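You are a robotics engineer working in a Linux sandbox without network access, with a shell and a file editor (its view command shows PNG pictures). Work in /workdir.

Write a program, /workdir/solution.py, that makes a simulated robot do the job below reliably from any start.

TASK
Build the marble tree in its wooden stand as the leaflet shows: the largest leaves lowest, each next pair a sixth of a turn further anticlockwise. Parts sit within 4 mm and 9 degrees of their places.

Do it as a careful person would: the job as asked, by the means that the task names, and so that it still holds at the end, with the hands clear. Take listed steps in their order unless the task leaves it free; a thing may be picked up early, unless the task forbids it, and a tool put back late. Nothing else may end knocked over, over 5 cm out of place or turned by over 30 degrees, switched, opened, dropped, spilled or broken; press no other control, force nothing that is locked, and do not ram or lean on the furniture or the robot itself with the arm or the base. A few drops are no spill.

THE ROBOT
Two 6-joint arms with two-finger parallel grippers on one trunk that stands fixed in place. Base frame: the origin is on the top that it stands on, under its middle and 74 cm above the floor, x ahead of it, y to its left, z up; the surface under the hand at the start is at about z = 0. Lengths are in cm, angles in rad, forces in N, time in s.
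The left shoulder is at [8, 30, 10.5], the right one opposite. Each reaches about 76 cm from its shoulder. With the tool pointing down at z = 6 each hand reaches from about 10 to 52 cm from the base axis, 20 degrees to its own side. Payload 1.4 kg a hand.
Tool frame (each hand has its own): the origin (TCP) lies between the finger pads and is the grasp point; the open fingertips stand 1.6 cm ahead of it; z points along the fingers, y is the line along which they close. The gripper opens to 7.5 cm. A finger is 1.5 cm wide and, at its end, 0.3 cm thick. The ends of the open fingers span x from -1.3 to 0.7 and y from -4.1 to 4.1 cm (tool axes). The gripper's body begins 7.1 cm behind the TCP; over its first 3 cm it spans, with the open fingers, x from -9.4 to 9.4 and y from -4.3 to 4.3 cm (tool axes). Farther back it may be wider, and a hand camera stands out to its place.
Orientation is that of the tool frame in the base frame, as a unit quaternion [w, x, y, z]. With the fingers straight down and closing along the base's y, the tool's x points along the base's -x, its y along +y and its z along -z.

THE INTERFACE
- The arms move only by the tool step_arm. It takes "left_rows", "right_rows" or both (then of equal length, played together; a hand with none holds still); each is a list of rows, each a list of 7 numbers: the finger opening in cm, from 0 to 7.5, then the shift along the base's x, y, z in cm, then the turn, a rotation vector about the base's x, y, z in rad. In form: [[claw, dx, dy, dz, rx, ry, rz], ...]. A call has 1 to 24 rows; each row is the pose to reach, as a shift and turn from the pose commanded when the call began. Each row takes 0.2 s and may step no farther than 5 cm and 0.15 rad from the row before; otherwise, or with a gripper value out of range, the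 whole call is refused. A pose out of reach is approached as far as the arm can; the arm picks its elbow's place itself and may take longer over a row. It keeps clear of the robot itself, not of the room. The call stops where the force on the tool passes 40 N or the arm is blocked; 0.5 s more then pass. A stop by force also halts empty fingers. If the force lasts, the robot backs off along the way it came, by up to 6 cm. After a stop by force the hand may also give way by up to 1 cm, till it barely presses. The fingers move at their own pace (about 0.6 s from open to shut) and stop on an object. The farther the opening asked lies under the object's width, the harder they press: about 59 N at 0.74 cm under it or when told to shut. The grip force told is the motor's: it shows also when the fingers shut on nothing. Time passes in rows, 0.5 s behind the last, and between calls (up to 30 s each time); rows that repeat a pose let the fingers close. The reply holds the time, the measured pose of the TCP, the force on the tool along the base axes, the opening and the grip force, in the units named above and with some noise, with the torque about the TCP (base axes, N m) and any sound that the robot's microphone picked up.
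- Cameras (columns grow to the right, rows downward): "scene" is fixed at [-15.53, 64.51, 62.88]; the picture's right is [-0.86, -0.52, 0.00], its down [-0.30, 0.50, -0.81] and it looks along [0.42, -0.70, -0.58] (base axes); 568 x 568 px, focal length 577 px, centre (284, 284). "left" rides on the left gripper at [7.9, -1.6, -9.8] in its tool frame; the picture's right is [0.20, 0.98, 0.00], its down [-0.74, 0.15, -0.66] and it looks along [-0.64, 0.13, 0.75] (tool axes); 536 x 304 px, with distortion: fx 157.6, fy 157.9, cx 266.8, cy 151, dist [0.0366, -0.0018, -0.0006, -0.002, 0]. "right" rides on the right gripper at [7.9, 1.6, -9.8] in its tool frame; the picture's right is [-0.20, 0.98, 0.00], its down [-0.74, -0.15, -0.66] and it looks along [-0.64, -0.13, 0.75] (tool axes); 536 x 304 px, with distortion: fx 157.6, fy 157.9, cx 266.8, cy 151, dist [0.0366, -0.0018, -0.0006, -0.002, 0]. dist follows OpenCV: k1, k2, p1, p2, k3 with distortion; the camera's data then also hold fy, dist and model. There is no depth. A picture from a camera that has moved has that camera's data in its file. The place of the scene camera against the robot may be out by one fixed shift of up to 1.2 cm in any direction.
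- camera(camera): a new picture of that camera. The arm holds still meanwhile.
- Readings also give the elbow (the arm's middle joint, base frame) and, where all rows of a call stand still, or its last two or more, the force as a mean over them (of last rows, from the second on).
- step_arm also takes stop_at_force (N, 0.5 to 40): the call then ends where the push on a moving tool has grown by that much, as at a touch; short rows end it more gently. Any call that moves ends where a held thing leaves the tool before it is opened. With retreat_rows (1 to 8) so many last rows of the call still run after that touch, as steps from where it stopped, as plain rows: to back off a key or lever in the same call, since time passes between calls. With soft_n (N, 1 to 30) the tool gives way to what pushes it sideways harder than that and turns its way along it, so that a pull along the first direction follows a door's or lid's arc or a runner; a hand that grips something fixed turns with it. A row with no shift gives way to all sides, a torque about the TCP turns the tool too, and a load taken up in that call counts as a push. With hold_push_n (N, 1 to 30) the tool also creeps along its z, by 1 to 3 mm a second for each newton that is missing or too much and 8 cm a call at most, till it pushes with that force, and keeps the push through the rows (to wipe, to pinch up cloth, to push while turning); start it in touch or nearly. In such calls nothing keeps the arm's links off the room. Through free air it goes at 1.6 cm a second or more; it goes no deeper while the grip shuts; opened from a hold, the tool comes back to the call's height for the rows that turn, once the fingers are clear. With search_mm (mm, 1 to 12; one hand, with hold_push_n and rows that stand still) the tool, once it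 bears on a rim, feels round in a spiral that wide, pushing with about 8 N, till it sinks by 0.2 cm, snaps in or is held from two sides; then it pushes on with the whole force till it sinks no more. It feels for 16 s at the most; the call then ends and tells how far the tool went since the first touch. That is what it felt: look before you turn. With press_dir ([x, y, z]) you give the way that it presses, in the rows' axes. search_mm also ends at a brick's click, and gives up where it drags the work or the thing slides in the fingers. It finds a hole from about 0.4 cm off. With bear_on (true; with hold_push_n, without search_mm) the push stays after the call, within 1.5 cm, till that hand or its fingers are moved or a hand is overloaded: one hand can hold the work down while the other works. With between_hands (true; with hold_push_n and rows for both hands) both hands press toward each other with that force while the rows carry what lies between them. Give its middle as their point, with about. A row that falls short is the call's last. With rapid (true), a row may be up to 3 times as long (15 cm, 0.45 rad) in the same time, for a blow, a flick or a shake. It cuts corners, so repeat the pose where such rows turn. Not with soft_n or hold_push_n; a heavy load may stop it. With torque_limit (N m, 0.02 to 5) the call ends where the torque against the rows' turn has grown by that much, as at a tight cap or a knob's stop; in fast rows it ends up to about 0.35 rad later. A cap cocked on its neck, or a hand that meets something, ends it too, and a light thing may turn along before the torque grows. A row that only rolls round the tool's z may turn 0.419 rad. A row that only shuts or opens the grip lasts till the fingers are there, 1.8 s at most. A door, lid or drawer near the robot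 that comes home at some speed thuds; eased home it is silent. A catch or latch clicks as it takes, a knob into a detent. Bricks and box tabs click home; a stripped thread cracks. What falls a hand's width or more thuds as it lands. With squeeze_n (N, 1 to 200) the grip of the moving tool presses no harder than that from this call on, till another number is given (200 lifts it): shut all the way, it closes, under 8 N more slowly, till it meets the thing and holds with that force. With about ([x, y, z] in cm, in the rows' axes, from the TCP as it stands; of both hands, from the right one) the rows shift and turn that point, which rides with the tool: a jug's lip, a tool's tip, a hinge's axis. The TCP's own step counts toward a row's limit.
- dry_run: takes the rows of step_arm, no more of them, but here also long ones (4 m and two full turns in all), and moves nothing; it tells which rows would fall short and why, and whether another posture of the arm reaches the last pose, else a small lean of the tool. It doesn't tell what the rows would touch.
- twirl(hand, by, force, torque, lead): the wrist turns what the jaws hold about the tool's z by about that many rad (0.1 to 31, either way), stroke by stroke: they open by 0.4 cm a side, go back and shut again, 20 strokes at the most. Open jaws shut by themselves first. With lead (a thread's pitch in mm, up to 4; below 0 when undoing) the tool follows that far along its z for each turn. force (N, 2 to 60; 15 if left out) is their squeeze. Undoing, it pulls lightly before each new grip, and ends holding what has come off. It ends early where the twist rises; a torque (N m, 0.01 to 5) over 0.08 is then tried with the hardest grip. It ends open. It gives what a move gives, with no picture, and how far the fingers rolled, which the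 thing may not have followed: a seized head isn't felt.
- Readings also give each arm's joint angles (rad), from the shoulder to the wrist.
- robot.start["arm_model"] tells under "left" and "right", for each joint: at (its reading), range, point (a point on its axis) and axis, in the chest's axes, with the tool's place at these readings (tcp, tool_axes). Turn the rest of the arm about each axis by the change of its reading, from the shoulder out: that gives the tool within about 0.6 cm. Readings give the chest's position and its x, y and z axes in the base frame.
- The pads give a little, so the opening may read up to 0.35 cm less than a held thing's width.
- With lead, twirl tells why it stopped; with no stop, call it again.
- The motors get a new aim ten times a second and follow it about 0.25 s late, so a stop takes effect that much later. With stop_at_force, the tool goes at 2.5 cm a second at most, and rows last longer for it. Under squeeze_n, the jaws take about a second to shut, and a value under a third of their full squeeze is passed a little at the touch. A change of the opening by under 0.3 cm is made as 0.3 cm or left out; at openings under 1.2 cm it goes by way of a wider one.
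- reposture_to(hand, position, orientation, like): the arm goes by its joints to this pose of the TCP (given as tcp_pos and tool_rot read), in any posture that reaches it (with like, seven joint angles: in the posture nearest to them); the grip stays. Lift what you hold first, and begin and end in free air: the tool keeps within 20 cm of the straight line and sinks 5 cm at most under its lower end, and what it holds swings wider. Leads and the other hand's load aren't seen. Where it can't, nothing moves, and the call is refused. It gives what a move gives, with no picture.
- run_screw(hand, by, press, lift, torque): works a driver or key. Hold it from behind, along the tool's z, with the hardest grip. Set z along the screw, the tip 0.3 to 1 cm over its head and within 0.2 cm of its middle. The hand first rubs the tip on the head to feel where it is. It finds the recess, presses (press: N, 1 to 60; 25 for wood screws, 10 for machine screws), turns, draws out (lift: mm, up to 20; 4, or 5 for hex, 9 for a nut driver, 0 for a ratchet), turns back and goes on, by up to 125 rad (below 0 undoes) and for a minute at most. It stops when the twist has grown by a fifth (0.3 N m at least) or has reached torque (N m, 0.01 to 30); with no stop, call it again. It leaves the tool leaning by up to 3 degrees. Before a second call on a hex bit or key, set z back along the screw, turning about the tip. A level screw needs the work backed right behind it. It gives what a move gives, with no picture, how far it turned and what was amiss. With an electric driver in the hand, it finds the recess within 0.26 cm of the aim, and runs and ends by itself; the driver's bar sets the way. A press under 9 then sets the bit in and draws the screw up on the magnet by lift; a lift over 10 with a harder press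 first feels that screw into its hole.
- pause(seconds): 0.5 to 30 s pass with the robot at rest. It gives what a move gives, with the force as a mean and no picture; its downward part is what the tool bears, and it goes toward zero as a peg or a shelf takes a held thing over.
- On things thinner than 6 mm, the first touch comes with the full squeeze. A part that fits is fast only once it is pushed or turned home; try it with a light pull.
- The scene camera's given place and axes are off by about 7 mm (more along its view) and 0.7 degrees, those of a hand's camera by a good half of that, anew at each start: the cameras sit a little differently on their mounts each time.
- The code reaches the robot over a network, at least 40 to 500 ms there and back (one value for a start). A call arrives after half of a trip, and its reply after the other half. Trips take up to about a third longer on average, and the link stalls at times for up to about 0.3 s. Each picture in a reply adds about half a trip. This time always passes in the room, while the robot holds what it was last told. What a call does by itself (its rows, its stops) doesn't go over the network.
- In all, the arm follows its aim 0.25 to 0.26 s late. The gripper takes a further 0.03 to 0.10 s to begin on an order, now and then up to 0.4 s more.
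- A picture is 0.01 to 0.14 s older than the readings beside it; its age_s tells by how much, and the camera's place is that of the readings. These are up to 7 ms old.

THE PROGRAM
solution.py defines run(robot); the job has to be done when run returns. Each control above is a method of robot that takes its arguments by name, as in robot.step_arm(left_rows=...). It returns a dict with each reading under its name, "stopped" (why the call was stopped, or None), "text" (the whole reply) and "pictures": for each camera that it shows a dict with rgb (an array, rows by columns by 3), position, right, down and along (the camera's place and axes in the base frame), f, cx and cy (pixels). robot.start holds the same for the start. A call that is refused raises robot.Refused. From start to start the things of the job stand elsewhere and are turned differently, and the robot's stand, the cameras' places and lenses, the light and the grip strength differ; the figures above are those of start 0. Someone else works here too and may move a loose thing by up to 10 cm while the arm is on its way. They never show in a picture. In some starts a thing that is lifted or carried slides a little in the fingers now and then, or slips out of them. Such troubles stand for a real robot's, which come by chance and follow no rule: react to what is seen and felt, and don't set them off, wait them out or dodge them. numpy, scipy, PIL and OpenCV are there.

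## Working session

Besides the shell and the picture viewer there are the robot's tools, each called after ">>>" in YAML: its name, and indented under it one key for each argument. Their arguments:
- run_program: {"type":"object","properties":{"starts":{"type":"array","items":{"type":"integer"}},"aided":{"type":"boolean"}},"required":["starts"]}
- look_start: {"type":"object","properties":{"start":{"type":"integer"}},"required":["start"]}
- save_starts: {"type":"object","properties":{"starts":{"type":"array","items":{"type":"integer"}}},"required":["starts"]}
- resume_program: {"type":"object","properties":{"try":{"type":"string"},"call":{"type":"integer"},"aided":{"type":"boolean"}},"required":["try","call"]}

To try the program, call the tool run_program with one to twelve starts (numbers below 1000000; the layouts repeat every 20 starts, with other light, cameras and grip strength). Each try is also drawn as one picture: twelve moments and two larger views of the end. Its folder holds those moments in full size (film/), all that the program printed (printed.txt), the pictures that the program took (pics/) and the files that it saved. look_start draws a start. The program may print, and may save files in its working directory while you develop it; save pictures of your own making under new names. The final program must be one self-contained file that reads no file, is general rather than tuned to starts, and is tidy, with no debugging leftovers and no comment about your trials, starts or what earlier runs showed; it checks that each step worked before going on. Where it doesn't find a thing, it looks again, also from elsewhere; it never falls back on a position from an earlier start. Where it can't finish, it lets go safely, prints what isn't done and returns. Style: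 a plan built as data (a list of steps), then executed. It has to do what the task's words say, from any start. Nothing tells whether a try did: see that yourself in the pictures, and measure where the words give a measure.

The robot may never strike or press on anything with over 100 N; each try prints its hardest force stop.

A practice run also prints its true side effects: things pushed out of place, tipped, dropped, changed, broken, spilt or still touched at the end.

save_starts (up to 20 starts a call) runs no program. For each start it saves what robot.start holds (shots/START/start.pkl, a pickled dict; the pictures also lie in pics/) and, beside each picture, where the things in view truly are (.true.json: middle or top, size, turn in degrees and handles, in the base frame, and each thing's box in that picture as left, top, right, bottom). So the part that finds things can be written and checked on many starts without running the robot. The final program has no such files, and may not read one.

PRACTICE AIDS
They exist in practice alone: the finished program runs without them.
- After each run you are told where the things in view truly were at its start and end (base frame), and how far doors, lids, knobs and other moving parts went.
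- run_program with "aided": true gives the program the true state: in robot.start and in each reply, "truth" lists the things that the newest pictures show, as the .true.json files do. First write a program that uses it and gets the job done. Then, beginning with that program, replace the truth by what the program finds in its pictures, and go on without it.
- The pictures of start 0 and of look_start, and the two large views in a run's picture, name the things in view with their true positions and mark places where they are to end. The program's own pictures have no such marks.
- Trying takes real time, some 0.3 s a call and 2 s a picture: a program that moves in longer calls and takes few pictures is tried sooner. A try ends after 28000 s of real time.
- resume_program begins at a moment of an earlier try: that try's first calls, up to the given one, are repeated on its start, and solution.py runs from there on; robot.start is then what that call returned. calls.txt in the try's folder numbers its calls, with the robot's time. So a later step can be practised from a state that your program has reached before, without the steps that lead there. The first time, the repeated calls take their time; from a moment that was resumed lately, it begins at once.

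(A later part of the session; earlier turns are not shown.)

>>> run_program:
  starts: [134,135,136,137,138,139,140,141,142,143,144,145]
  aided: true

```text
start 134: the program ran to its end; ended at 1138 s after 602 calls; force stops 0; side effects: none; picture: runs/034_start134/film.png
truly, at the start (base frame, cm): tree stand middle [30.1, -8.3, 1.4], turned 2.0 degrees; trunk piece middle [21.5, -30.9, 2.3], turned -75.0 degrees; purple leaf pair middle [31.8, 14.5, 1.0], turned -92.0 degrees; trunk piece middle [22.6, -37.0, 2.3], turned -94.0 degrees; blue leaf pair middle [16.6, 31.7, 0.6], turned 86.0 degrees; trunk piece middle [23.8, -43.1, 2.3], turned -58.0 degrees; green leaf pair middle [39.2, 28.1, 1.0], turned -94.0 degrees; trunk piece middle [27.6, -29.7, 2.3], turned -71.0 degrees; yellow leaf pair middle [39.5, 12.9, 1.0], turned -83.0 degrees; trunk piece middle [28.7, -35.8, 2.3], turned -86.0 degrees; orange leaf pair middle [24.2, 12.0, 1.0], turned -96.0 degrees; trunk piece middle [29.9, -41.9, 2.3], turned -63.0 degrees; red leaf pair middle [31.5, 29.7, 1.0], turned -81.0 degrees; pink bud middle [34.8, -34.7, 2.5], turned -70.0 degrees; leaf tray middle [31.7, 20.6, 0.5], turned -89.0 degrees; trunk tray middle [28.7, -35.8, 0.5], turned -80.0 degrees
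truly, at the end (base frame, cm): tree stand middle [30.1, -8.3, 1.4], turned 2.0 degrees; purple leaf pair middle [30.1, -8.3, 3.6], turned -179.0 degrees; blue leaf pair middle [30.1, -8.3, 6.2], turned -119.0 degrees; trunk piece middle [30.1, -8.4, 13.8], turned 62.0 degrees; green leaf pair middle [30.0, -8.3, 8.7], turned -58.0 degrees; yellow leaf pair middle [30.1, -8.4, 11.3], turned -178.0 degrees; trunk piece middle [30.1, -8.4, 11.2], turned -58.0 degrees; orange leaf pair middle [30.1, -8.4, 13.9], turned -118.0 degrees; trunk piece middle [30.1, -8.4, 16.4], turned 2.0 degrees; red leaf pair middle [30.1, -8.4, 16.5], turned 122.0 degrees; pink bud middle [30.1, -8.4, 19.2], turned 2.0 degrees; trunk tray middle [28.7, -35.8, 0.5], turned -80.0 degrees; leaf tray middle [31.7, 20.6, 0.5], turned -89.0 degrees; shirt basket middle [36.5, -60.5, 4.5], turned 180.0 degrees; yellow t-shirt middle [37.4, -60.8, 3.6], its own corners (two of the hem, then the upper outer ends) [[37.0, -52.9, 0.5], [37.8, -60.1, 0.5], [27.6, -65.7, 0.5], [45.1, -55.3, 0.5]], the middle of its top edge [35.1, -69.2, 0.9], 20% lying open; marble tree leaflet middle [58.1, -16.5, 13.3], turned -91.0 degrees
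Done: the marble tree is built.

start 135: the program ran to its end; ended at 1089 s after 620 calls; force stops 0; side effects: none; picture: runs/034_start135/film.png
truly, at the start (base frame, cm): tree stand middle [33.8, -7.8, 1.4], turned -2.0 degrees; trunk piece middle [24.7, -26.1, 2.3], turned -93.0 degrees; purple leaf pair middle [29.0, 14.5, 1.0], turned -96.0 degrees; trunk piece middle [23.9, -32.3, 2.3], turned -112.0 degrees; blue leaf pair middle [22.1, 27.7, 1.0], turned -89.0 degrees; trunk piece middle [23.0, -38.4, 2.3], turned -76.0 degrees; green leaf pair middle [37.5, 27.4, 1.0], turned -98.0 degrees; trunk piece middle [30.9, -27.0, 2.3], turned -89.0 degrees; yellow leaf pair middle [36.6, 12.2, 1.0], turned -87.0 degrees; trunk piece middle [30.0, -33.1, 2.3], turned -104.0 degrees; orange leaf pair middle [21.2, 12.6, 1.0], turned -100.0 degrees; trunk piece middle [29.1, -39.3, 2.3], turned -81.0 degrees; red leaf pair middle [29.9, 29.7, 1.0], turned -85.0 degrees; pink bud middle [36.1, -34.0, 2.5], turned -88.0 degrees; trunk tray middle [30.0, -33.1, 0.5], turned -98.0 degrees; leaf tray middle [29.4, 20.6, 0.5], turned -93.0 degrees
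truly, at the end (base frame, cm): tree stand middle [33.8, -7.8, 1.4], turned -2.0 degrees; purple leaf pair middle [33.8, -7.8, 3.6], turned 177.0 degrees; blue leaf pair middle [33.8, -7.8, 6.2], turned -125.0 degrees; trunk piece middle [33.8, -7.8, 8.6], turned -4.0 degrees; green leaf pair middle [33.8, -7.8, 8.7], turned 117.0 degrees; trunk piece middle [33.8, -7.9, 16.4], turned -63.0 degrees; yellow leaf pair middle [33.8, -7.8, 11.3], turned 176.0 degrees; orange leaf pair middle [33.8, -7.9, 13.9], turned -123.0 degrees; red leaf pair middle [33.8, -7.9, 16.5], turned 117.0 degrees; pink bud middle [33.8, -7.8, 19.2], turned -63.0 degrees; trunk tray middle [30.0, -33.1, 0.5], turned -98.0 degrees; leaf tray middle [29.4, 20.9, 0.5], turned -94.0 degrees; shirt basket middle [36.5, -60.5, 4.5], turned 180.0 degrees; yellow t-shirt middle [37.4, -60.8, 3.6], its own corners (two of the hem, then the upper outer ends) [[37.0, -52.9, 0.5], [37.8, -60.1, 0.5], [27.6, -65.7, 0.5], [45.1, -55.3, 0.5]], the middle of its top edge [35.1, -69.2, 0.9], 20% lying open; marble tree leaflet middle [55.9, -20.1, 13.3], turned -87.0 degrees
Done: the marble tree is built.

start 136: the program ran to its end; ended at 947 s after 548 calls; force stops 0; side effects: none; picture: runs/034_start136/film.png
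truly, at the start (base frame, cm): tree stand middle [23.2, 2.0, 1.4], turned 99.0 degrees; trunk piece middle [23.9, -16.1, 2.3], turned -85.0 degrees; purple leaf pair middle [31.0, 23.9, 1.0], turned -93.0 degrees; trunk piece middle [23.9, -22.3, 2.3], turned -104.0 degrees; blue leaf pair middle [16.9, 42.6, 0.6], turned 82.0 degrees; trunk piece middle [23.8, -28.5, 2.3], turned -68.0 degrees; green leaf pair middle [38.7, 37.3, 1.0], turned -95.0 degrees; trunk piece middle [30.1, -16.2, 2.3], turned -81.0 degrees; yellow leaf pair middle [38.7, 22.1, 1.0], turned -84.0 degrees; trunk piece middle [30.1, -22.4, 2.3], turned -96.0 degrees; orange leaf pair middle [23.3, 21.5, 1.0], turned -97.0 degrees; trunk piece middle [30.0, -28.6, 2.3], turned -73.0 degrees; red leaf pair middle [31.0, 39.1, 1.0], turned -82.0 degrees; pink bud middle [36.3, -22.4, 2.5], turned -80.0 degrees; leaf tray middle [31.0, 30.0, 0.5], turned -90.0 degrees; trunk tray middle [30.1, -22.4, 0.5], turned -90.0 degrees
truly, at the end (base frame, cm): tree stand middle [23.2, 2.0, 1.4], turned 99.0 degrees; trunk piece middle [23.2, 2.0, 8.6], turned -21.0 degrees; purple leaf pair middle [23.2, 2.0, 3.6], turned -81.0 degrees; trunk piece middle [23.2, 2.0, 6.0], turned -22.0 degrees; blue leaf pair middle [23.2, 2.0, 6.2], turned -21.0 degrees; green leaf pair middle [23.2, 2.0, 8.7], turned -140.0 degrees; trunk piece middle [23.2, 1.9, 16.4], turned -22.0 degrees; yellow leaf pair middle [23.2, 2.0, 11.3], turned -82.0 degrees; trunk piece middle [23.2, 1.9, 13.8], turned -22.0 degrees; orange leaf pair middle [23.2, 1.9, 13.9], turned -23.0 degrees; trunk piece middle [23.2, 2.0, 11.2], turned -21.0 degrees; red leaf pair middle [23.2, 2.0, 16.5], turned -142.0 degrees; pink bud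 middle [23.2, 1.9, 19.2], turned -22.0 degrees; leaf tray middle [31.0, 30.0, 0.5], turned -90.0 degrees; trunk tray middle [30.1, -22.4, 0.5], turned -90.0 degrees; yellow t-shirt middle [37.4, -50.8, 3.6], its own corners (two of the hem, then the upper outer ends) [[37.0, -42.9, 0.5], [37.8, -50.1, 0.5], [27.6, -55.7, 0.5], [45.1, -45.3, 0.5]], the middle of its top edge [35.1, -59.2, 0.9], 20% lying open
Done: the marble tree is built.

start 137: the program ran to its end; ended at 769 s after 464 calls; force stops 0; side effects: none; picture: runs/034_start137/film.png
truly, at the start (base frame, cm): tree stand middle [22.0, -13.6, 1.4], turned -104.0 degrees; trunk piece middle [24.5, -32.9, 2.3], turned -92.0 degrees; purple leaf pair middle [31.0, 8.9, 1.0], turned -93.0 degrees; trunk piece middle [23.8, -39.0, 2.3], turned -111.0 degrees; blue leaf pair middle [23.3, 21.7, 1.0], turned -86.0 degrees; trunk piece middle [23.1, -45.2, 2.3], turned -75.0 degrees; green leaf pair middle [38.7, 22.3, 1.0], turned -95.0 degrees; trunk piece middle [30.7, -33.6, 2.3], turned -88.0 degrees; yellow leaf pair middle [38.7, 7.1, 1.0], turned -84.0 degrees; trunk piece middle [30.0, -39.7, 2.3], turned -103.0 degrees; orange leaf pair middle [23.3, 6.5, 1.0], turned -97.0 degrees; trunk piece middle [29.2, -45.9, 2.3], turned -80.0 degrees; red leaf pair middle [31.0, 24.1, 1.0], turned -82.0 degrees; pink bud middle [36.1, -40.4, 2.5], turned -87.0 degrees; marble tree leaflet middle [54.5, -29.6, 13.3], turned -90.0 degrees; trunk tray middle [30.0, -39.7, 0.5], turned -97.0 degrees
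truly, at the end (base frame, cm): tree stand middle [22.0, -13.6, 1.4], turned -104.0 degrees; purple leaf pair middle [22.0, -13.6, 3.6], turned -105.0 degrees; trunk piece middle [22.0, -13.6, 6.0], turned 15.0 degrees; blue leaf pair middle [21.9, -13.6, 6.2], turned -45.0 degrees; trunk piece middle [22.0, -13.6, 8.6], turned 15.0 degrees; green leaf pair middle [21.9, -13.6, 8.7], turned -165.0 degrees; trunk piece middle [21.9, -13.6, 11.2], turned -45.0 degrees; yellow leaf pair middle [21.9, -13.6, 11.3], turned -105.0 degrees; trunk piece middle [22.0, -13.6, 13.8], turned -45.0 degrees; orange leaf pair middle [22.0, -13.6, 13.9], turned -45.0 degrees; trunk piece middle [22.0, -13.6, 16.4], turned 15.0 degrees; red leaf pair middle [22.0, -13.6, 16.5], turned -165.0 degrees; pink bud middle [22.0, -13.6, 19.2], turned 14.0 degrees; trunk tray middle [30.0, -39.7, 0.5], turned -97.0 degrees; leaf tray middle [31.0, 15.0, 0.5], turned -90.0 degrees; marble tree leaflet middle [54.5, -29.6, 13.3], turned -90.0 degrees
Done: the marble tree is built.

start 138: the program ran to its end; ended at 754 s after 483 calls; force stops 0; side effects: none; picture: runs/034_start138/film.png
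truly, at the start (base frame, cm): tree stand middle [29.2, 3.1, 1.4], turned -93.0 degrees; trunk piece middle [26.0, -19.2, 2.3], turned -91.0 degrees; purple leaf pair middle [31.0, 23.9, 1.0], turned -93.0 degrees; trunk piece middle [25.3, -25.4, 2.3], turned -110.0 degrees; blue leaf pair middle [23.3, 36.7, 1.0], turned -86.0 degrees; trunk piece middle [24.6, -31.5, 2.3], turned -74.0 degrees; green leaf pair middle [38.7, 37.3, 1.0], turned -95.0 degrees; trunk piece middle [32.1, -19.9, 2.3], turned -87.0 degrees; yellow leaf pair middle [38.7, 22.1, 1.0], turned -84.0 degrees; trunk piece middle [31.4, -26.1, 2.3], turned -102.0 degrees; orange leaf pair middle [23.3, 21.5, 1.0], turned -97.0 degrees; trunk piece middle [30.8, -32.2, 2.3], turned -79.0 degrees; red leaf pair middle [31.0, 39.1, 1.0], turned -82.0 degrees; pink bud middle [37.6, -26.7, 2.5], turned -86.0 degrees; leaf tray middle [31.0, 30.0, 0.5], turned -90.0 degrees; trunk tray middle [31.4, -26.1, 0.5], turned -96.0 degrees
truly, at the end (base frame, cm): tree stand middle [29.2, 3.1, 1.4], turned -93.0 degrees; blue leaf pair middle [29.2, 3.1, 6.2], turned 147.0 degrees; green leaf pair middle [29.2, 3.1, 8.7], turned -153.0 degrees; trunk piece middle [29.3, 3.1, 16.4], turned -33.0 degrees; yellow leaf pair middle [29.3, 3.1, 11.3], turned -93.0 degrees; orange leaf pair middle [29.3, 3.1, 13.9], turned -33.0 degrees; red leaf pair middle [29.3, 3.1, 16.5], turned -153.0 degrees; pink bud middle [29.3, 3.1, 19.2], turned -35.0 degrees; leaf tray middle [31.0, 30.0, 0.5], turned -90.0 degrees; trunk tray middle [31.4, -26.1, 0.5], turned -96.0 degrees; yellow t-shirt middle [37.4, -50.8, 3.6], its own corners (two of the hem, then the upper outer ends) [[37.0, -42.9, 0.5], [37.8,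 -50.1, 0.5], [27.6, -55.7, 0.5], [45.1, -45.3, 0.5]], the middle of its top edge [35.1, -59.2, 0.9], 20% lying open; shirt basket middle [36.5, -50.5, 4.5], turned 180.0 degrees; marble tree leaflet middle [58.4, -13.5, 13.3], turned -93.0 degrees
Done: the marble tree is built.

start 139: the program ran to its end; ended at 690 s after 458 calls; force stops 0; side effects: none; picture: runs/034_start139/film.png
truly, at the start (base frame, cm): tree stand middle [29.5, -20.5, 1.4], turned -89.0 degrees; trunk piece middle [22.7, -37.7, 2.3], turned -77.0 degrees; purple leaf pair middle [29.2, 4.2, 1.0], turned -93.0 degrees; trunk piece middle [23.5, -43.8, 2.3], turned -96.0 degrees; blue leaf pair middle [21.4, 17.0, 1.0], turned -86.0 degrees; trunk piece middle [24.4, -50.0, 2.3], turned -60.0 degrees; green leaf pair middle [36.8, 17.7, 1.0], turned -95.0 degrees; trunk piece middle [28.9, -36.8, 2.3], turned -73.0 degrees; yellow leaf pair middle [36.9, 2.5, 1.0], turned -84.0 degrees; trunk piece middle [29.7, -43.0, 2.3], turned -88.0 degrees; orange leaf pair middle [21.5, 1.8, 1.0], turned -97.0 degrees; trunk piece middle [30.5, -49.1, 2.3], turned -65.0 degrees; red leaf pair middle [29.1, 19.4, 1.0], turned -82.0 degrees; pink bud middle [35.8, -42.2, 2.5], turned -72.0 degrees; trunk tray middle [29.7, -43.0, 0.5], turned -82.0 degrees; leaf tray middle [29.1, 10.3, 0.5], turned -90.0 degrees
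truly, at the end (base frame, cm): tree stand middle [29.4, -20.5, 1.4], turned -89.0 degrees; purple leaf pair middle [29.5, -20.5, 3.6], turned -89.0 degrees; blue leaf pair middle [29.5, -20.5, 6.2], turned 151.0 degrees; trunk piece middle [29.5, -20.5, 13.8], turned -30.0 degrees; green leaf pair middle [29.5, -20.5, 8.7], turned -150.0 degrees; trunk piece middle [29.5, -20.5, 8.6], turned -29.0 degrees; yellow leaf pair middle [29.5, -20.5, 11.3], turned -90.0 degrees; trunk piece middle [29.5, -20.5, 11.2], turned -90.0 degrees; orange leaf pair middle [29.5, -20.5, 13.9], turned 150.0 degrees; trunk piece middle [29.5, -20.5, 16.4], turned -31.0 degrees; red leaf pair middle [29.6, -20.5, 16.5], turned -150.0 degrees; pink bud middle [29.5, -20.5, 19.2], turned -32.0 degrees; trunk tray middle [29.7, -43.0, 0.5], turned -82.0 degrees; leaf tray middle [29.1, 10.3, 0.5], turned -90.0 degrees; marble tree leaflet middle [58.5, -30.1, 13.3], turned -91.0 degrees; shirt basket middle [36.5, -70.5, 4.5], turned 180.0 degrees
Done: the marble tree is built.

start 140: the program ran to its end; ended at 765 s after 470 calls; force stops 0; side effects: none; picture: runs/034_start140/film.png
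truly, at the start (base frame, cm): tree stand middle [28.9, -9.1, 1.4], turned -83.0 degrees; trunk piece middle [23.6, -27.4, 2.3], turned -86.0 degrees; purple leaf pair middle [30.8, 14.2, 1.0], turned -88.0 degrees; trunk piece middle [23.5, -33.6, 2.3], turned -105.0 degrees; blue leaf pair middle [22.2, 26.4, 1.0], turned -81.0 degrees; trunk piece middle [23.4, -39.8, 2.3], turned -69.0 degrees; green leaf pair middle [37.5, 28.2, 1.0], turned -90.0 degrees; trunk piece middle [29.8, -27.5, 2.3], turned -82.0 degrees; yellow leaf pair middle [38.7, 13.0, 1.0], turned -79.0 degrees; trunk piece middle [29.7, -33.7, 2.3], turned -97.0 degrees; orange leaf pair middle [23.3, 11.2, 1.0], turned -92.0 degrees; trunk piece middle [29.6, -39.9, 2.3], turned -74.0 degrees; red leaf pair middle [29.6, 29.4, 1.0], turned -77.0 degrees; pink bud middle [35.9, -33.8, 2.5], turned -81.0 degrees; marble tree leaflet middle [52.1, -26.2, 13.3], turned -90.0 degrees; trunk tray middle [29.7, -33.7, 0.5], turned -91.0 degrees
truly, at the end (base frame, cm): tree stand middle [28.9, -9.1, 1.4], turned -83.0 degrees; purple leaf pair middle [28.9, -9.1, 3.6], turned -83.0 degrees; blue leaf pair middle [28.9, -9.1, 6.2], turned 157.0 degrees; trunk piece middle [28.9, -9.1, 13.8], turned 97.0 degrees; green leaf pair middle [28.9, -9.1, 8.7], turned -143.0 degrees; yellow leaf pair middle [28.9, -9.1, 11.3], turned -83.0 degrees; trunk piece middle [28.9, -9.1, 8.6], turned -23.0 degrees; orange leaf pair middle [28.9, -9.1, 13.9], turned 157.0 degrees; trunk piece middle [28.9, -9.1, 16.4], turned 37.0 degrees; red leaf pair middle [29.0, -9.1, 16.5], turned -143.0 degrees; pink bud middle [28.9, -9.1, 19.2], turned -24.0 degrees; trunk tray middle [29.7, -33.7, 0.5], turned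 -91.0 degrees; leaf tray middle [30.4, 20.3, 0.5], turned -86.0 degrees; marble tree leaflet middle [52.1, -26.2, 13.3], turned -90.0 degrees; yellow t-shirt middle [37.4, -60.8, 3.6], its own corners (two of the hem, then the upper outer ends) [[37.0, -52.9, 0.5], [37.8, -60.1, 0.5], [27.6, -65.7, 0.5], [45.1, -55.3, 0.5]], the middle of its top edge [35.1, -69.2, 0.9], 20% lying open; shirt basket middle [36.5, -60.5, 4.5], turned 180.0 degrees
Done: the marble tree is built.

start 141: the program ran to its end; ended at 883 s after 533 calls; force stops 0; side effects: none; picture: runs/034_start141/film.png
truly, at the start (base frame, cm): tree stand middle [27.6, -9.1, 1.4], turned -94.0 degrees; trunk piece middle [26.3, -27.4, 2.3], turned -84.0 degrees; purple leaf pair middle [29.7, 13.9, 1.0], turned -95.0 degrees; trunk piece middle [26.4, -33.6, 2.3], turned -103.0 degrees; blue leaf pair middle [22.4, 26.9, 1.0], turned -88.0 degrees; trunk piece middle [26.5, -39.8, 2.3], turned -67.0 degrees; green leaf pair middle [37.8, 27.0, 1.0], turned -97.0 degrees; trunk piece middle [32.5, -27.3, 2.3], turned -80.0 degrees; yellow leaf pair middle [37.3, 11.8, 1.0], turned -86.0 degrees; trunk piece middle [32.6, -33.5, 2.3], turned -95.0 degrees; orange leaf pair middle [21.9, 11.7, 1.0], turned -99.0 degrees; trunk piece middle [32.7, -39.7, 2.3], turned -72.0 degrees; red leaf pair middle [30.2, 29.0, 1.0], turned -84.0 degrees; pink bud middle [38.8, -33.4, 2.5], turned -79.0 degrees; trunk tray middle [32.6, -33.5, 0.5], turned -89.0 degrees; leaf tray middle [29.9, 19.9, 0.5], turned -92.0 degrees
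truly, at the end (base frame, cm): tree stand middle [27.6, -9.1, 1.4], turned -94.0 degrees; purple leaf pair middle [27.6, -9.1, 3.6], turned -93.0 degrees; trunk piece middle [27.6, -9.1, 3.4], turned -33.0 degrees; blue leaf pair middle [27.6, -9.1, 6.2], turned 147.0 degrees; trunk piece middle [27.6, -9.2, 11.2], turned -32.0 degrees; green leaf pair middle [27.6, -9.2, 8.7], turned -152.0 degrees; trunk piece middle [27.6, -9.2, 8.6], turned -33.0 degrees; yellow leaf pair middle [27.6, -9.2, 11.3], turned -92.0 degrees; trunk piece middle [27.6, -9.2, 13.8], turned -32.0 degrees; orange leaf pair middle [27.6, -9.2, 13.9], turned 148.0 degrees; trunk piece middle [27.6, -9.1, 16.4], turned 28.0 degrees; red leaf pair middle [27.6, -9.1, 16.5], turned -153.0 degrees; pink bud middle [27.6, -9.1, 19.2], turned -34.0 degrees; trunk tray middle [32.6, -33.5, 0.5], turned -89.0 degrees; leaf tray middle [29.9, 19.9, 0.5], turned -92.0 degrees; shirt basket middle [36.5, -60.5, 4.5], turned 180.0 degrees
Done: the marble tree is built.

start 142: the program ran to its end; ended at 802 s after 451 calls; force stops 0; side effects: none; picture: runs/034_start142/film.png
truly, at the start (base frame, cm): tree stand middle [28.0, -7.6, 1.4], turned -95.0 degrees; trunk piece middle [25.9, -25.0, 2.3], turned -95.0 degrees; purple leaf pair middle [30.1, 14.8, 1.0], turned -97.0 degrees; trunk piece middle [24.9, -31.1, 2.3], turned -114.0 degrees; blue leaf pair middle [23.2, 28.1, 1.0], turned -90.0 degrees; trunk piece middle [23.8, -37.2, 2.3], turned -78.0 degrees; green leaf pair middle [38.6, 27.7, 1.0], turned -99.0 degrees; trunk piece middle [32.1, -26.0, 2.3], turned -91.0 degrees; yellow leaf pair middle [37.7, 12.5, 1.0], turned -88.0 degrees; trunk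 piece middle [31.0, -32.1, 2.3], turned -106.0 degrees; orange leaf pair middle [22.3, 12.9, 1.0], turned -101.0 degrees; trunk piece middle [29.9, -38.2, 2.3], turned -83.0 degrees; red leaf pair middle [31.0, 30.0, 1.0], turned -86.0 degrees; pink bud middle [37.1, -33.2, 2.5], turned -90.0 degrees; trunk tray middle [31.0, -32.1, 0.5], turned -100.0 degrees; leaf tray middle [30.5, 20.9, 0.5], turned -94.0 degrees
truly, at the end (base frame, cm): tree stand middle [28.0, -7.6, 1.4], turned -95.0 degrees; purple leaf pair middle [28.0, -7.6, 3.6], turned -94.0 degrees; blue leaf pair middle [28.1, -7.6, 6.2], turned 146.0 degrees; trunk piece middle [28.1, -7.6, 8.6], turned 26.0 degrees; green leaf pair middle [28.1, -7.6, 8.7], turned -154.0 degrees; trunk piece middle [28.1, -7.7, 16.4], turned -34.0 degrees; yellow leaf pair middle [28.1, -7.6, 11.3], turned -94.0 degrees; trunk piece middle [28.1, -7.6, 11.2], turned -34.0 degrees; orange leaf pair middle [28.1, -7.7, 13.9], turned 146.0 degrees; trunk piece middle [28.1, -7.7, 13.8], turned 26.0 degrees; red leaf pair middle [28.1, -7.7, 16.5], turned -154.0 degrees; pink bud middle [28.1, -7.7, 19.2], turned -34.0 degrees; trunk tray middle [31.0, -32.1, 0.5], turned -100.0 degrees; leaf tray middle [30.5, 20.9, 0.5], turned -94.0 degrees; shirt basket middle [36.5, -60.5, 4.5], turned 180.0 degrees; yellow t-shirt middle [37.4, -60.8, 3.6], its own corners (two of the hem, then the upper outer ends) [[37.0, -52.9, 0.5], [37.8, -60.1, 0.5], [27.6, -65.7, 0.5], [45.1, -55.3, 0.5]], the middle of its top edge [35.1, -69.2, 0.9], 20% lying open
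Done: the marble tree is built.

start 143: the program ran to its end; ended at 818 s after 455 calls; force stops 0; side effects: none; picture: runs/034_start143/film.png
truly, at the start (base frame, cm): tree stand middle [29.4, -8.3, 1.4], turned -86.0 degrees; trunk piece middle [25.3, -30.3, 2.3], turned -85.0 degrees; purple leaf pair middle [31.0, 13.9, 1.0], turned -93.0 degrees; trunk piece middle [25.2, -36.5, 2.3], turned -104.0 degrees; blue leaf pair middle [23.3, 26.7, 1.0], turned -86.0 degrees; trunk piece middle [25.2, -42.7, 2.3], turned -68.0 degrees; green leaf pair middle [38.7, 27.3, 1.0], turned -95.0 degrees; trunk piece middle [31.5, -30.4, 2.3], turned -81.0 degrees; yellow leaf pair middle [38.7, 12.1, 1.0], turned -84.0 degrees; trunk piece middle [31.4, -36.6, 2.3], turned -96.0 degrees; orange leaf pair middle [23.3, 11.5, 1.0], turned -97.0 degrees; trunk piece middle [31.4, -42.8, 2.3], turned -73.0 degrees; red leaf pair middle [31.0, 29.1, 1.0], turned -82.0 degrees; pink bud middle [37.6, -36.6, 2.5], turned -80.0 degrees; trunk tray middle [31.4, -36.6, 0.5], turned -90.0 degrees; marble tree leaflet middle [56.4, -23.0, 13.3], turned -99.0 degrees
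truly, at the end (base frame, cm): tree stand middle [29.4, -8.3, 1.4], turned -86.0 degrees; purple leaf pair middle [29.4, -8.4, 3.6], turned -86.0 degrees; blue leaf pair middle [29.3, -8.4, 6.2], turned 154.0 degrees; green leaf pair middle [29.4, -8.4, 8.7], turned -146.0 degrees; yellow leaf pair middle [29.4, -8.4, 11.3], turned -86.0 degrees; trunk piece middle [29.4, -8.4, 13.8], turned -26.0 degrees; orange leaf pair middle [29.4, -8.4, 13.9], turned 154.0 degrees; trunk piece middle [29.4, -8.4, 16.4], turned 34.0 degrees; red leaf pair middle [29.4, -8.4, 16.5], turned -146.0 degrees; pink bud middle [29.4, -8.4, 19.2], turned -27.0 degrees; trunk tray middle [31.4, -36.6, 0.5], turned -90.0 degrees; leaf tray middle [31.0, 20.0, 0.5], turned -90.0 degrees; shirt basket middle [36.5, -60.5, 4.5], turned 180.0 degrees; yellow t-shirt middle [37.4, -60.8, 3.6], its own corners (two of the hem, then the upper outer ends) [[37.0, -52.9, 0.5], [37.8, -60.1, 0.5], [27.6, -65.7, 0.5], [45.1, -55.3, 0.5]], the middle of its top edge [35.1, -69.2, 0.9], 20% lying open; marble tree leaflet middle [56.4, -23.0, 13.3], turned -99.0 degrees
Done: the marble tree is built.

start 144: the program ran to its end; ended at 965 s after 513 calls; force stops 0; side effects: none; picture: runs/034_start144/film.png
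truly, at the start (base frame, cm): tree stand middle [28.8, -7.7, 1.4], turned -179.0 degrees; trunk piece middle [21.5, -30.3, 2.3], turned -74.0 degrees; purple leaf pair middle [30.4, 13.4, 1.0], turned -90.0 degrees; trunk piece middle [22.7, -36.4, 2.3], turned -93.0 degrees; blue leaf pair middle [22.1, 25.8, 1.0], turned -83.0 degrees; trunk piece middle [23.8, -42.5, 2.3], turned -57.0 degrees; green leaf pair middle [37.5, 27.1, 1.0], turned -92.0 degrees; trunk piece middle [27.6, -29.2, 2.3], turned -70.0 degrees; yellow leaf pair middle [38.1, 11.9, 1.0], turned -81.0 degrees; trunk piece middle [28.8, -35.3, 2.3], turned -85.0 degrees; orange leaf pair middle [22.8, 10.6, 1.0], turned -94.0 degrees; trunk piece middle [29.9, -41.4, 2.3], turned -62.0 degrees; red leaf pair middle [29.7, 28.6, 1.0], turned -79.0 degrees; pink bud middle [34.9, -34.1, 2.5], turned -69.0 degrees; marble tree leaflet middle [55.0, -24.8, 13.3], turned -87.0 degrees; trunk tray middle [28.8, -35.3, 0.5], turned -79.0 degrees
truly, at the end (base frame, cm): tree stand middle [28.8, -7.7, 1.4], turned -179.0 degrees; purple leaf pair middle [28.9, -7.7, 3.6], turned -179.0 degrees; green leaf pair middle [28.9, -7.7, 8.7], turned 121.0 degrees; yellow leaf pair middle [28.9, -7.7, 11.3], turned -179.0 degrees; trunk piece middle [28.9, -7.7, 13.8], turned -59.0 degrees; orange leaf pair middle [28.9, -7.7, 13.9], turned -119.0 degrees; trunk piece middle [28.9, -7.7, 16.4], turned 1.0 degrees; red leaf pair middle [28.9, -7.7, 16.5], turned 121.0 degrees; pink bud middle [28.9, -7.7, 19.2], turned -118.0 degrees; trunk tray middle [28.8, -35.3, 0.5], turned -79.0 degrees; leaf tray middle [30.1, 19.5, 0.5], turned -87.0 degrees; shirt basket middle [36.5, -60.5, 4.5], turned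 180.0 degrees; yellow t-shirt middle [37.4, -60.8, 3.6], its own corners (two of the hem, then the upper outer ends) [[37.0, -52.9, 0.5], [37.8, -60.1, 0.5], [27.6, -65.7, 0.5], [45.1, -55.3, 0.5]], the middle of its top edge [35.1, -69.2, 0.9], 20% lying open; marble tree leaflet middle [55.0, -24.8, 13.3], turned -87.0 degrees
Done: the marble tree is built.

start 145: the program ran to its end; ended at 862 s after 531 calls; force stops 0; side effects: none; picture: runs/034_start145/film.png
truly, at the start (base frame, cm): tree stand middle [24.6, -13.8, 1.4], turned -83.0 degrees; trunk piece middle [16.6, -34.3, 2.3], turned -71.0 degrees; purple leaf pair middle [25.3, 8.9, 1.0], turned -89.0 degrees; trunk piece middle [18.1, -40.3, 2.3], turned -90.0 degrees; blue leaf pair middle [16.7, 21.1, 1.0], turned -82.0 degrees; trunk piece middle [19.6, -46.3, 2.3], turned -54.0 degrees; green leaf pair middle [32.1, 22.8, 1.0], turned -91.0 degrees; trunk piece middle [22.6, -32.7, 2.3], turned -67.0 degrees; yellow leaf pair middle [33.1, 7.6, 1.0], turned -80.0 degrees; trunk piece middle [24.1, -38.7, 2.3], turned -82.0 degrees; orange leaf pair middle [17.8, 6.0, 1.0], turned -93.0 degrees; trunk piece middle [25.7, -44.7, 2.3], turned -59.0 degrees; red leaf pair middle [24.3, 24.1, 1.0], turned -78.0 degrees; pink bud middle [30.1, -37.2, 2.5], turned -66.0 degrees; trunk tray middle [24.1, -38.7, 0.5], turned -76.0 degrees; shirt basket middle [31.5, -65.5, 4.5], turned 180.0 degrees
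truly, at the end (base frame, cm): tree stand middle [24.6, -13.8, 1.4], turned -83.0 degrees; trunk piece middle [24.5, -13.8, 16.4], turned 37.0 degrees; purple leaf pair middle [24.5, -13.8, 3.6], turned -83.0 degrees; blue leaf pair middle [24.5, -13.8, 6.2], turned 157.0 degrees; green leaf pair middle [24.5, -13.8, 8.7], turned -143.0 degrees; trunk piece middle [24.5, -13.8, 13.8], turned -83.0 degrees; yellow leaf pair middle [24.5, -13.8, 11.3], turned -83.0 degrees; trunk piece middle [24.5, -13.8, 8.6], turned 37.0 degrees; orange leaf pair middle [24.6, -13.8, 13.9], turned 157.0 degrees; red leaf pair middle [24.5, -13.8, 16.5], turned -143.0 degrees; pink bud middle [24.5, -13.8, 19.2], turned -24.0 degrees; trunk tray middle [24.1, -38.7, 0.5], turned -76.0 degrees; leaf tray middle [24.9, 15.0, 0.5], turned -86.0 degrees; marble tree leaflet middle [52.8, -27.4, 13.3], turned -78.0 degrees; yellow t-shirt middle [32.4, -65.8, 3.6], its own corners (two of the hem, then the upper outer ends) [[32.0, -57.9, 0.5], [32.8, -65.1, 0.5], [22.6, -70.7, 0.5], [40.1, -60.3, 0.5]], the middle of its top edge [30.1, -74.2, 0.9], 20% lying open; shirt basket middle [31.5, -65.5, 4.5], turned 180.0 degrees
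Done: the marble tree is built.
```

```bash
cd /workdir; for d in runs/034_*; do echo "$d: lowers $(grep -a -c '^    put_on' $d/debug.txt) $(grep -a -E '^(Trouble|Trying|   STOP|   SHORT)' $d/debug.txt | cut -c1-70 | tr '\n' '|')"; done
```

```text
runs/034_start134: lowers 1 Trouble: the trunk piece has been moved.|
runs/034_start135: lowers 0 Trouble: the fingers did not get hold of the blue leaf pair.|Trouble: the fingers did not get hold of the blue leaf pair.|
runs/034_start136: lowers 0 
runs/034_start137: lowers 0    SHORT 61 out of reach, approached as far as the arm can: row 6 (row|Trying another viewpoint: the arm fell short.|   SHORT 62 out of reach, approached as far as the arm can: row 21 (ro|Trying another viewpoint: the arm fell short.|   SHORT 63 out of reach, approached as far as the arm can: row 10 (ro|Trying another viewpoint: the arm fell short.|   SHORT 64 out of reach, approached as far as the arm can: row 1 (row|Trying another viewpoint: the arm fell short.|   SHORT 65 out of reach, approached as far as the arm can: row 18 (ro|Trying another viewpoint: the arm fell short.|Trying another viewpoint: there is no free way.|Trying another viewpoint: there is no free way.|   SHORT 201 out of reach, approached as far as the arm can: row 20 (r|Trying another viewpoint: the arm fell short.|Trying another viewpoint: there is no free way.|Trying another viewpoint: there is no free way.|Trying another viewpoint: there is no free way.|Trying another viewpoint: there is no free way.|Trying another viewpoint: there is no free way.|Trying another viewpoint: there is no free way.|
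runs/034_start138: lowers 0 Trouble: the trunk piece has been moved.|
runs/034_start139: lowers 0 
runs/034_start140: lowers 0 
runs/034_start141: lowers 0 Trouble: the fingers did not get hold of the trunk piece.|
runs/034_start142: lowers 0 
runs/034_start143: lowers 0 Trouble: the trunk piece does not show in the fingers.|
runs/034_start144: lowers 0    STOP 417 stopped in row 7 (right hand): the held thing left the too|Trouble: the part has slipped out of the fingers.|
runs/034_start145: lowers 0 Trying another viewpoint: there is no free way.|Trying another viewpoint: there is no free way.|   SHORT 401 out of reach, approached as far as the arm can: row 4 (ro|Trouble: the arm fell short.|   SHORT 409 out of reach, approached as far as the arm can: row 7 (ro|Trouble: the arm fell short.|
```

View /workdir/runs/034_start138/film.png

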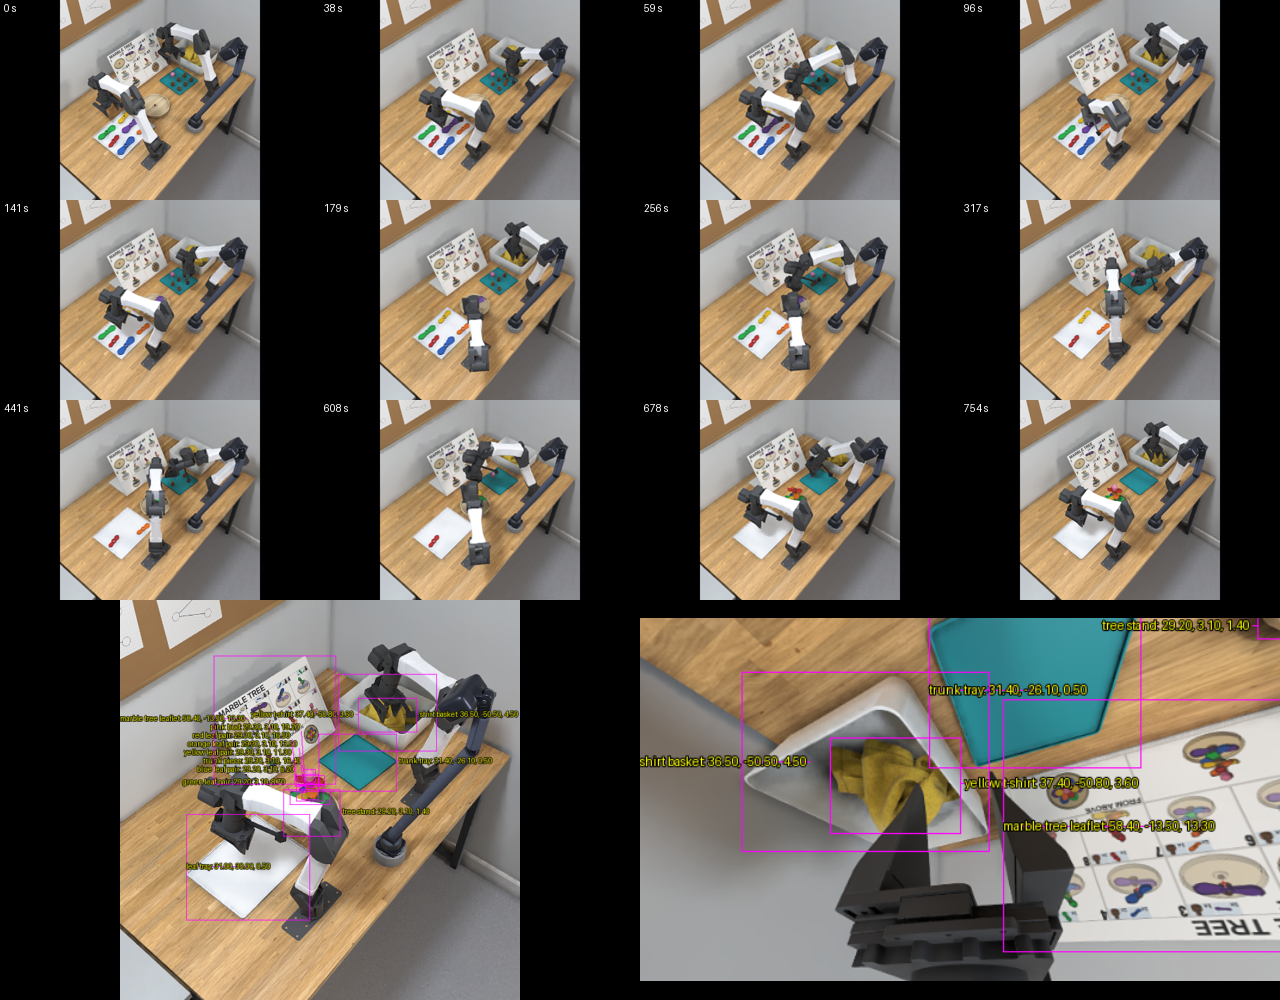

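```bash
cd /workdir && ls && cat mk.sh && wc -l src/*.py && diff -r src view/src_033 && echo same
```

```text
mk.sh
pics
res.pkl
runs
shots
solution.py
src
start0
tools
view
#!/bin/bash
# mk.sh [dev [limit]]
cd /workdir; cat src/a_geom.py src/a2_const.py src/[b-z]_*.py > solution.py
if [ "$1" = dev ]; then cat tools/hooks.py >> solution.py; [ -n "$2" ] && echo "_D['limit']=$2" >> solution.py; [ -n "$3" ] && echo "_D['drops']=$3; TRIES=25" >> solution.py; fi
python3 -m py_compile solution.py; rm -rf __pycache__
    33 src/a2_const.py
   105 src/a_geom.py
   132 src/b_shape.py
   190 src/c_view.py
   219 src/d_filter.py
    80 src/e_kin.py
   202 src/f_arm.py
   296 src/g_bench.py
   251 src/h_plan.py
   574 src/i_build.py
  2082 total
same
```

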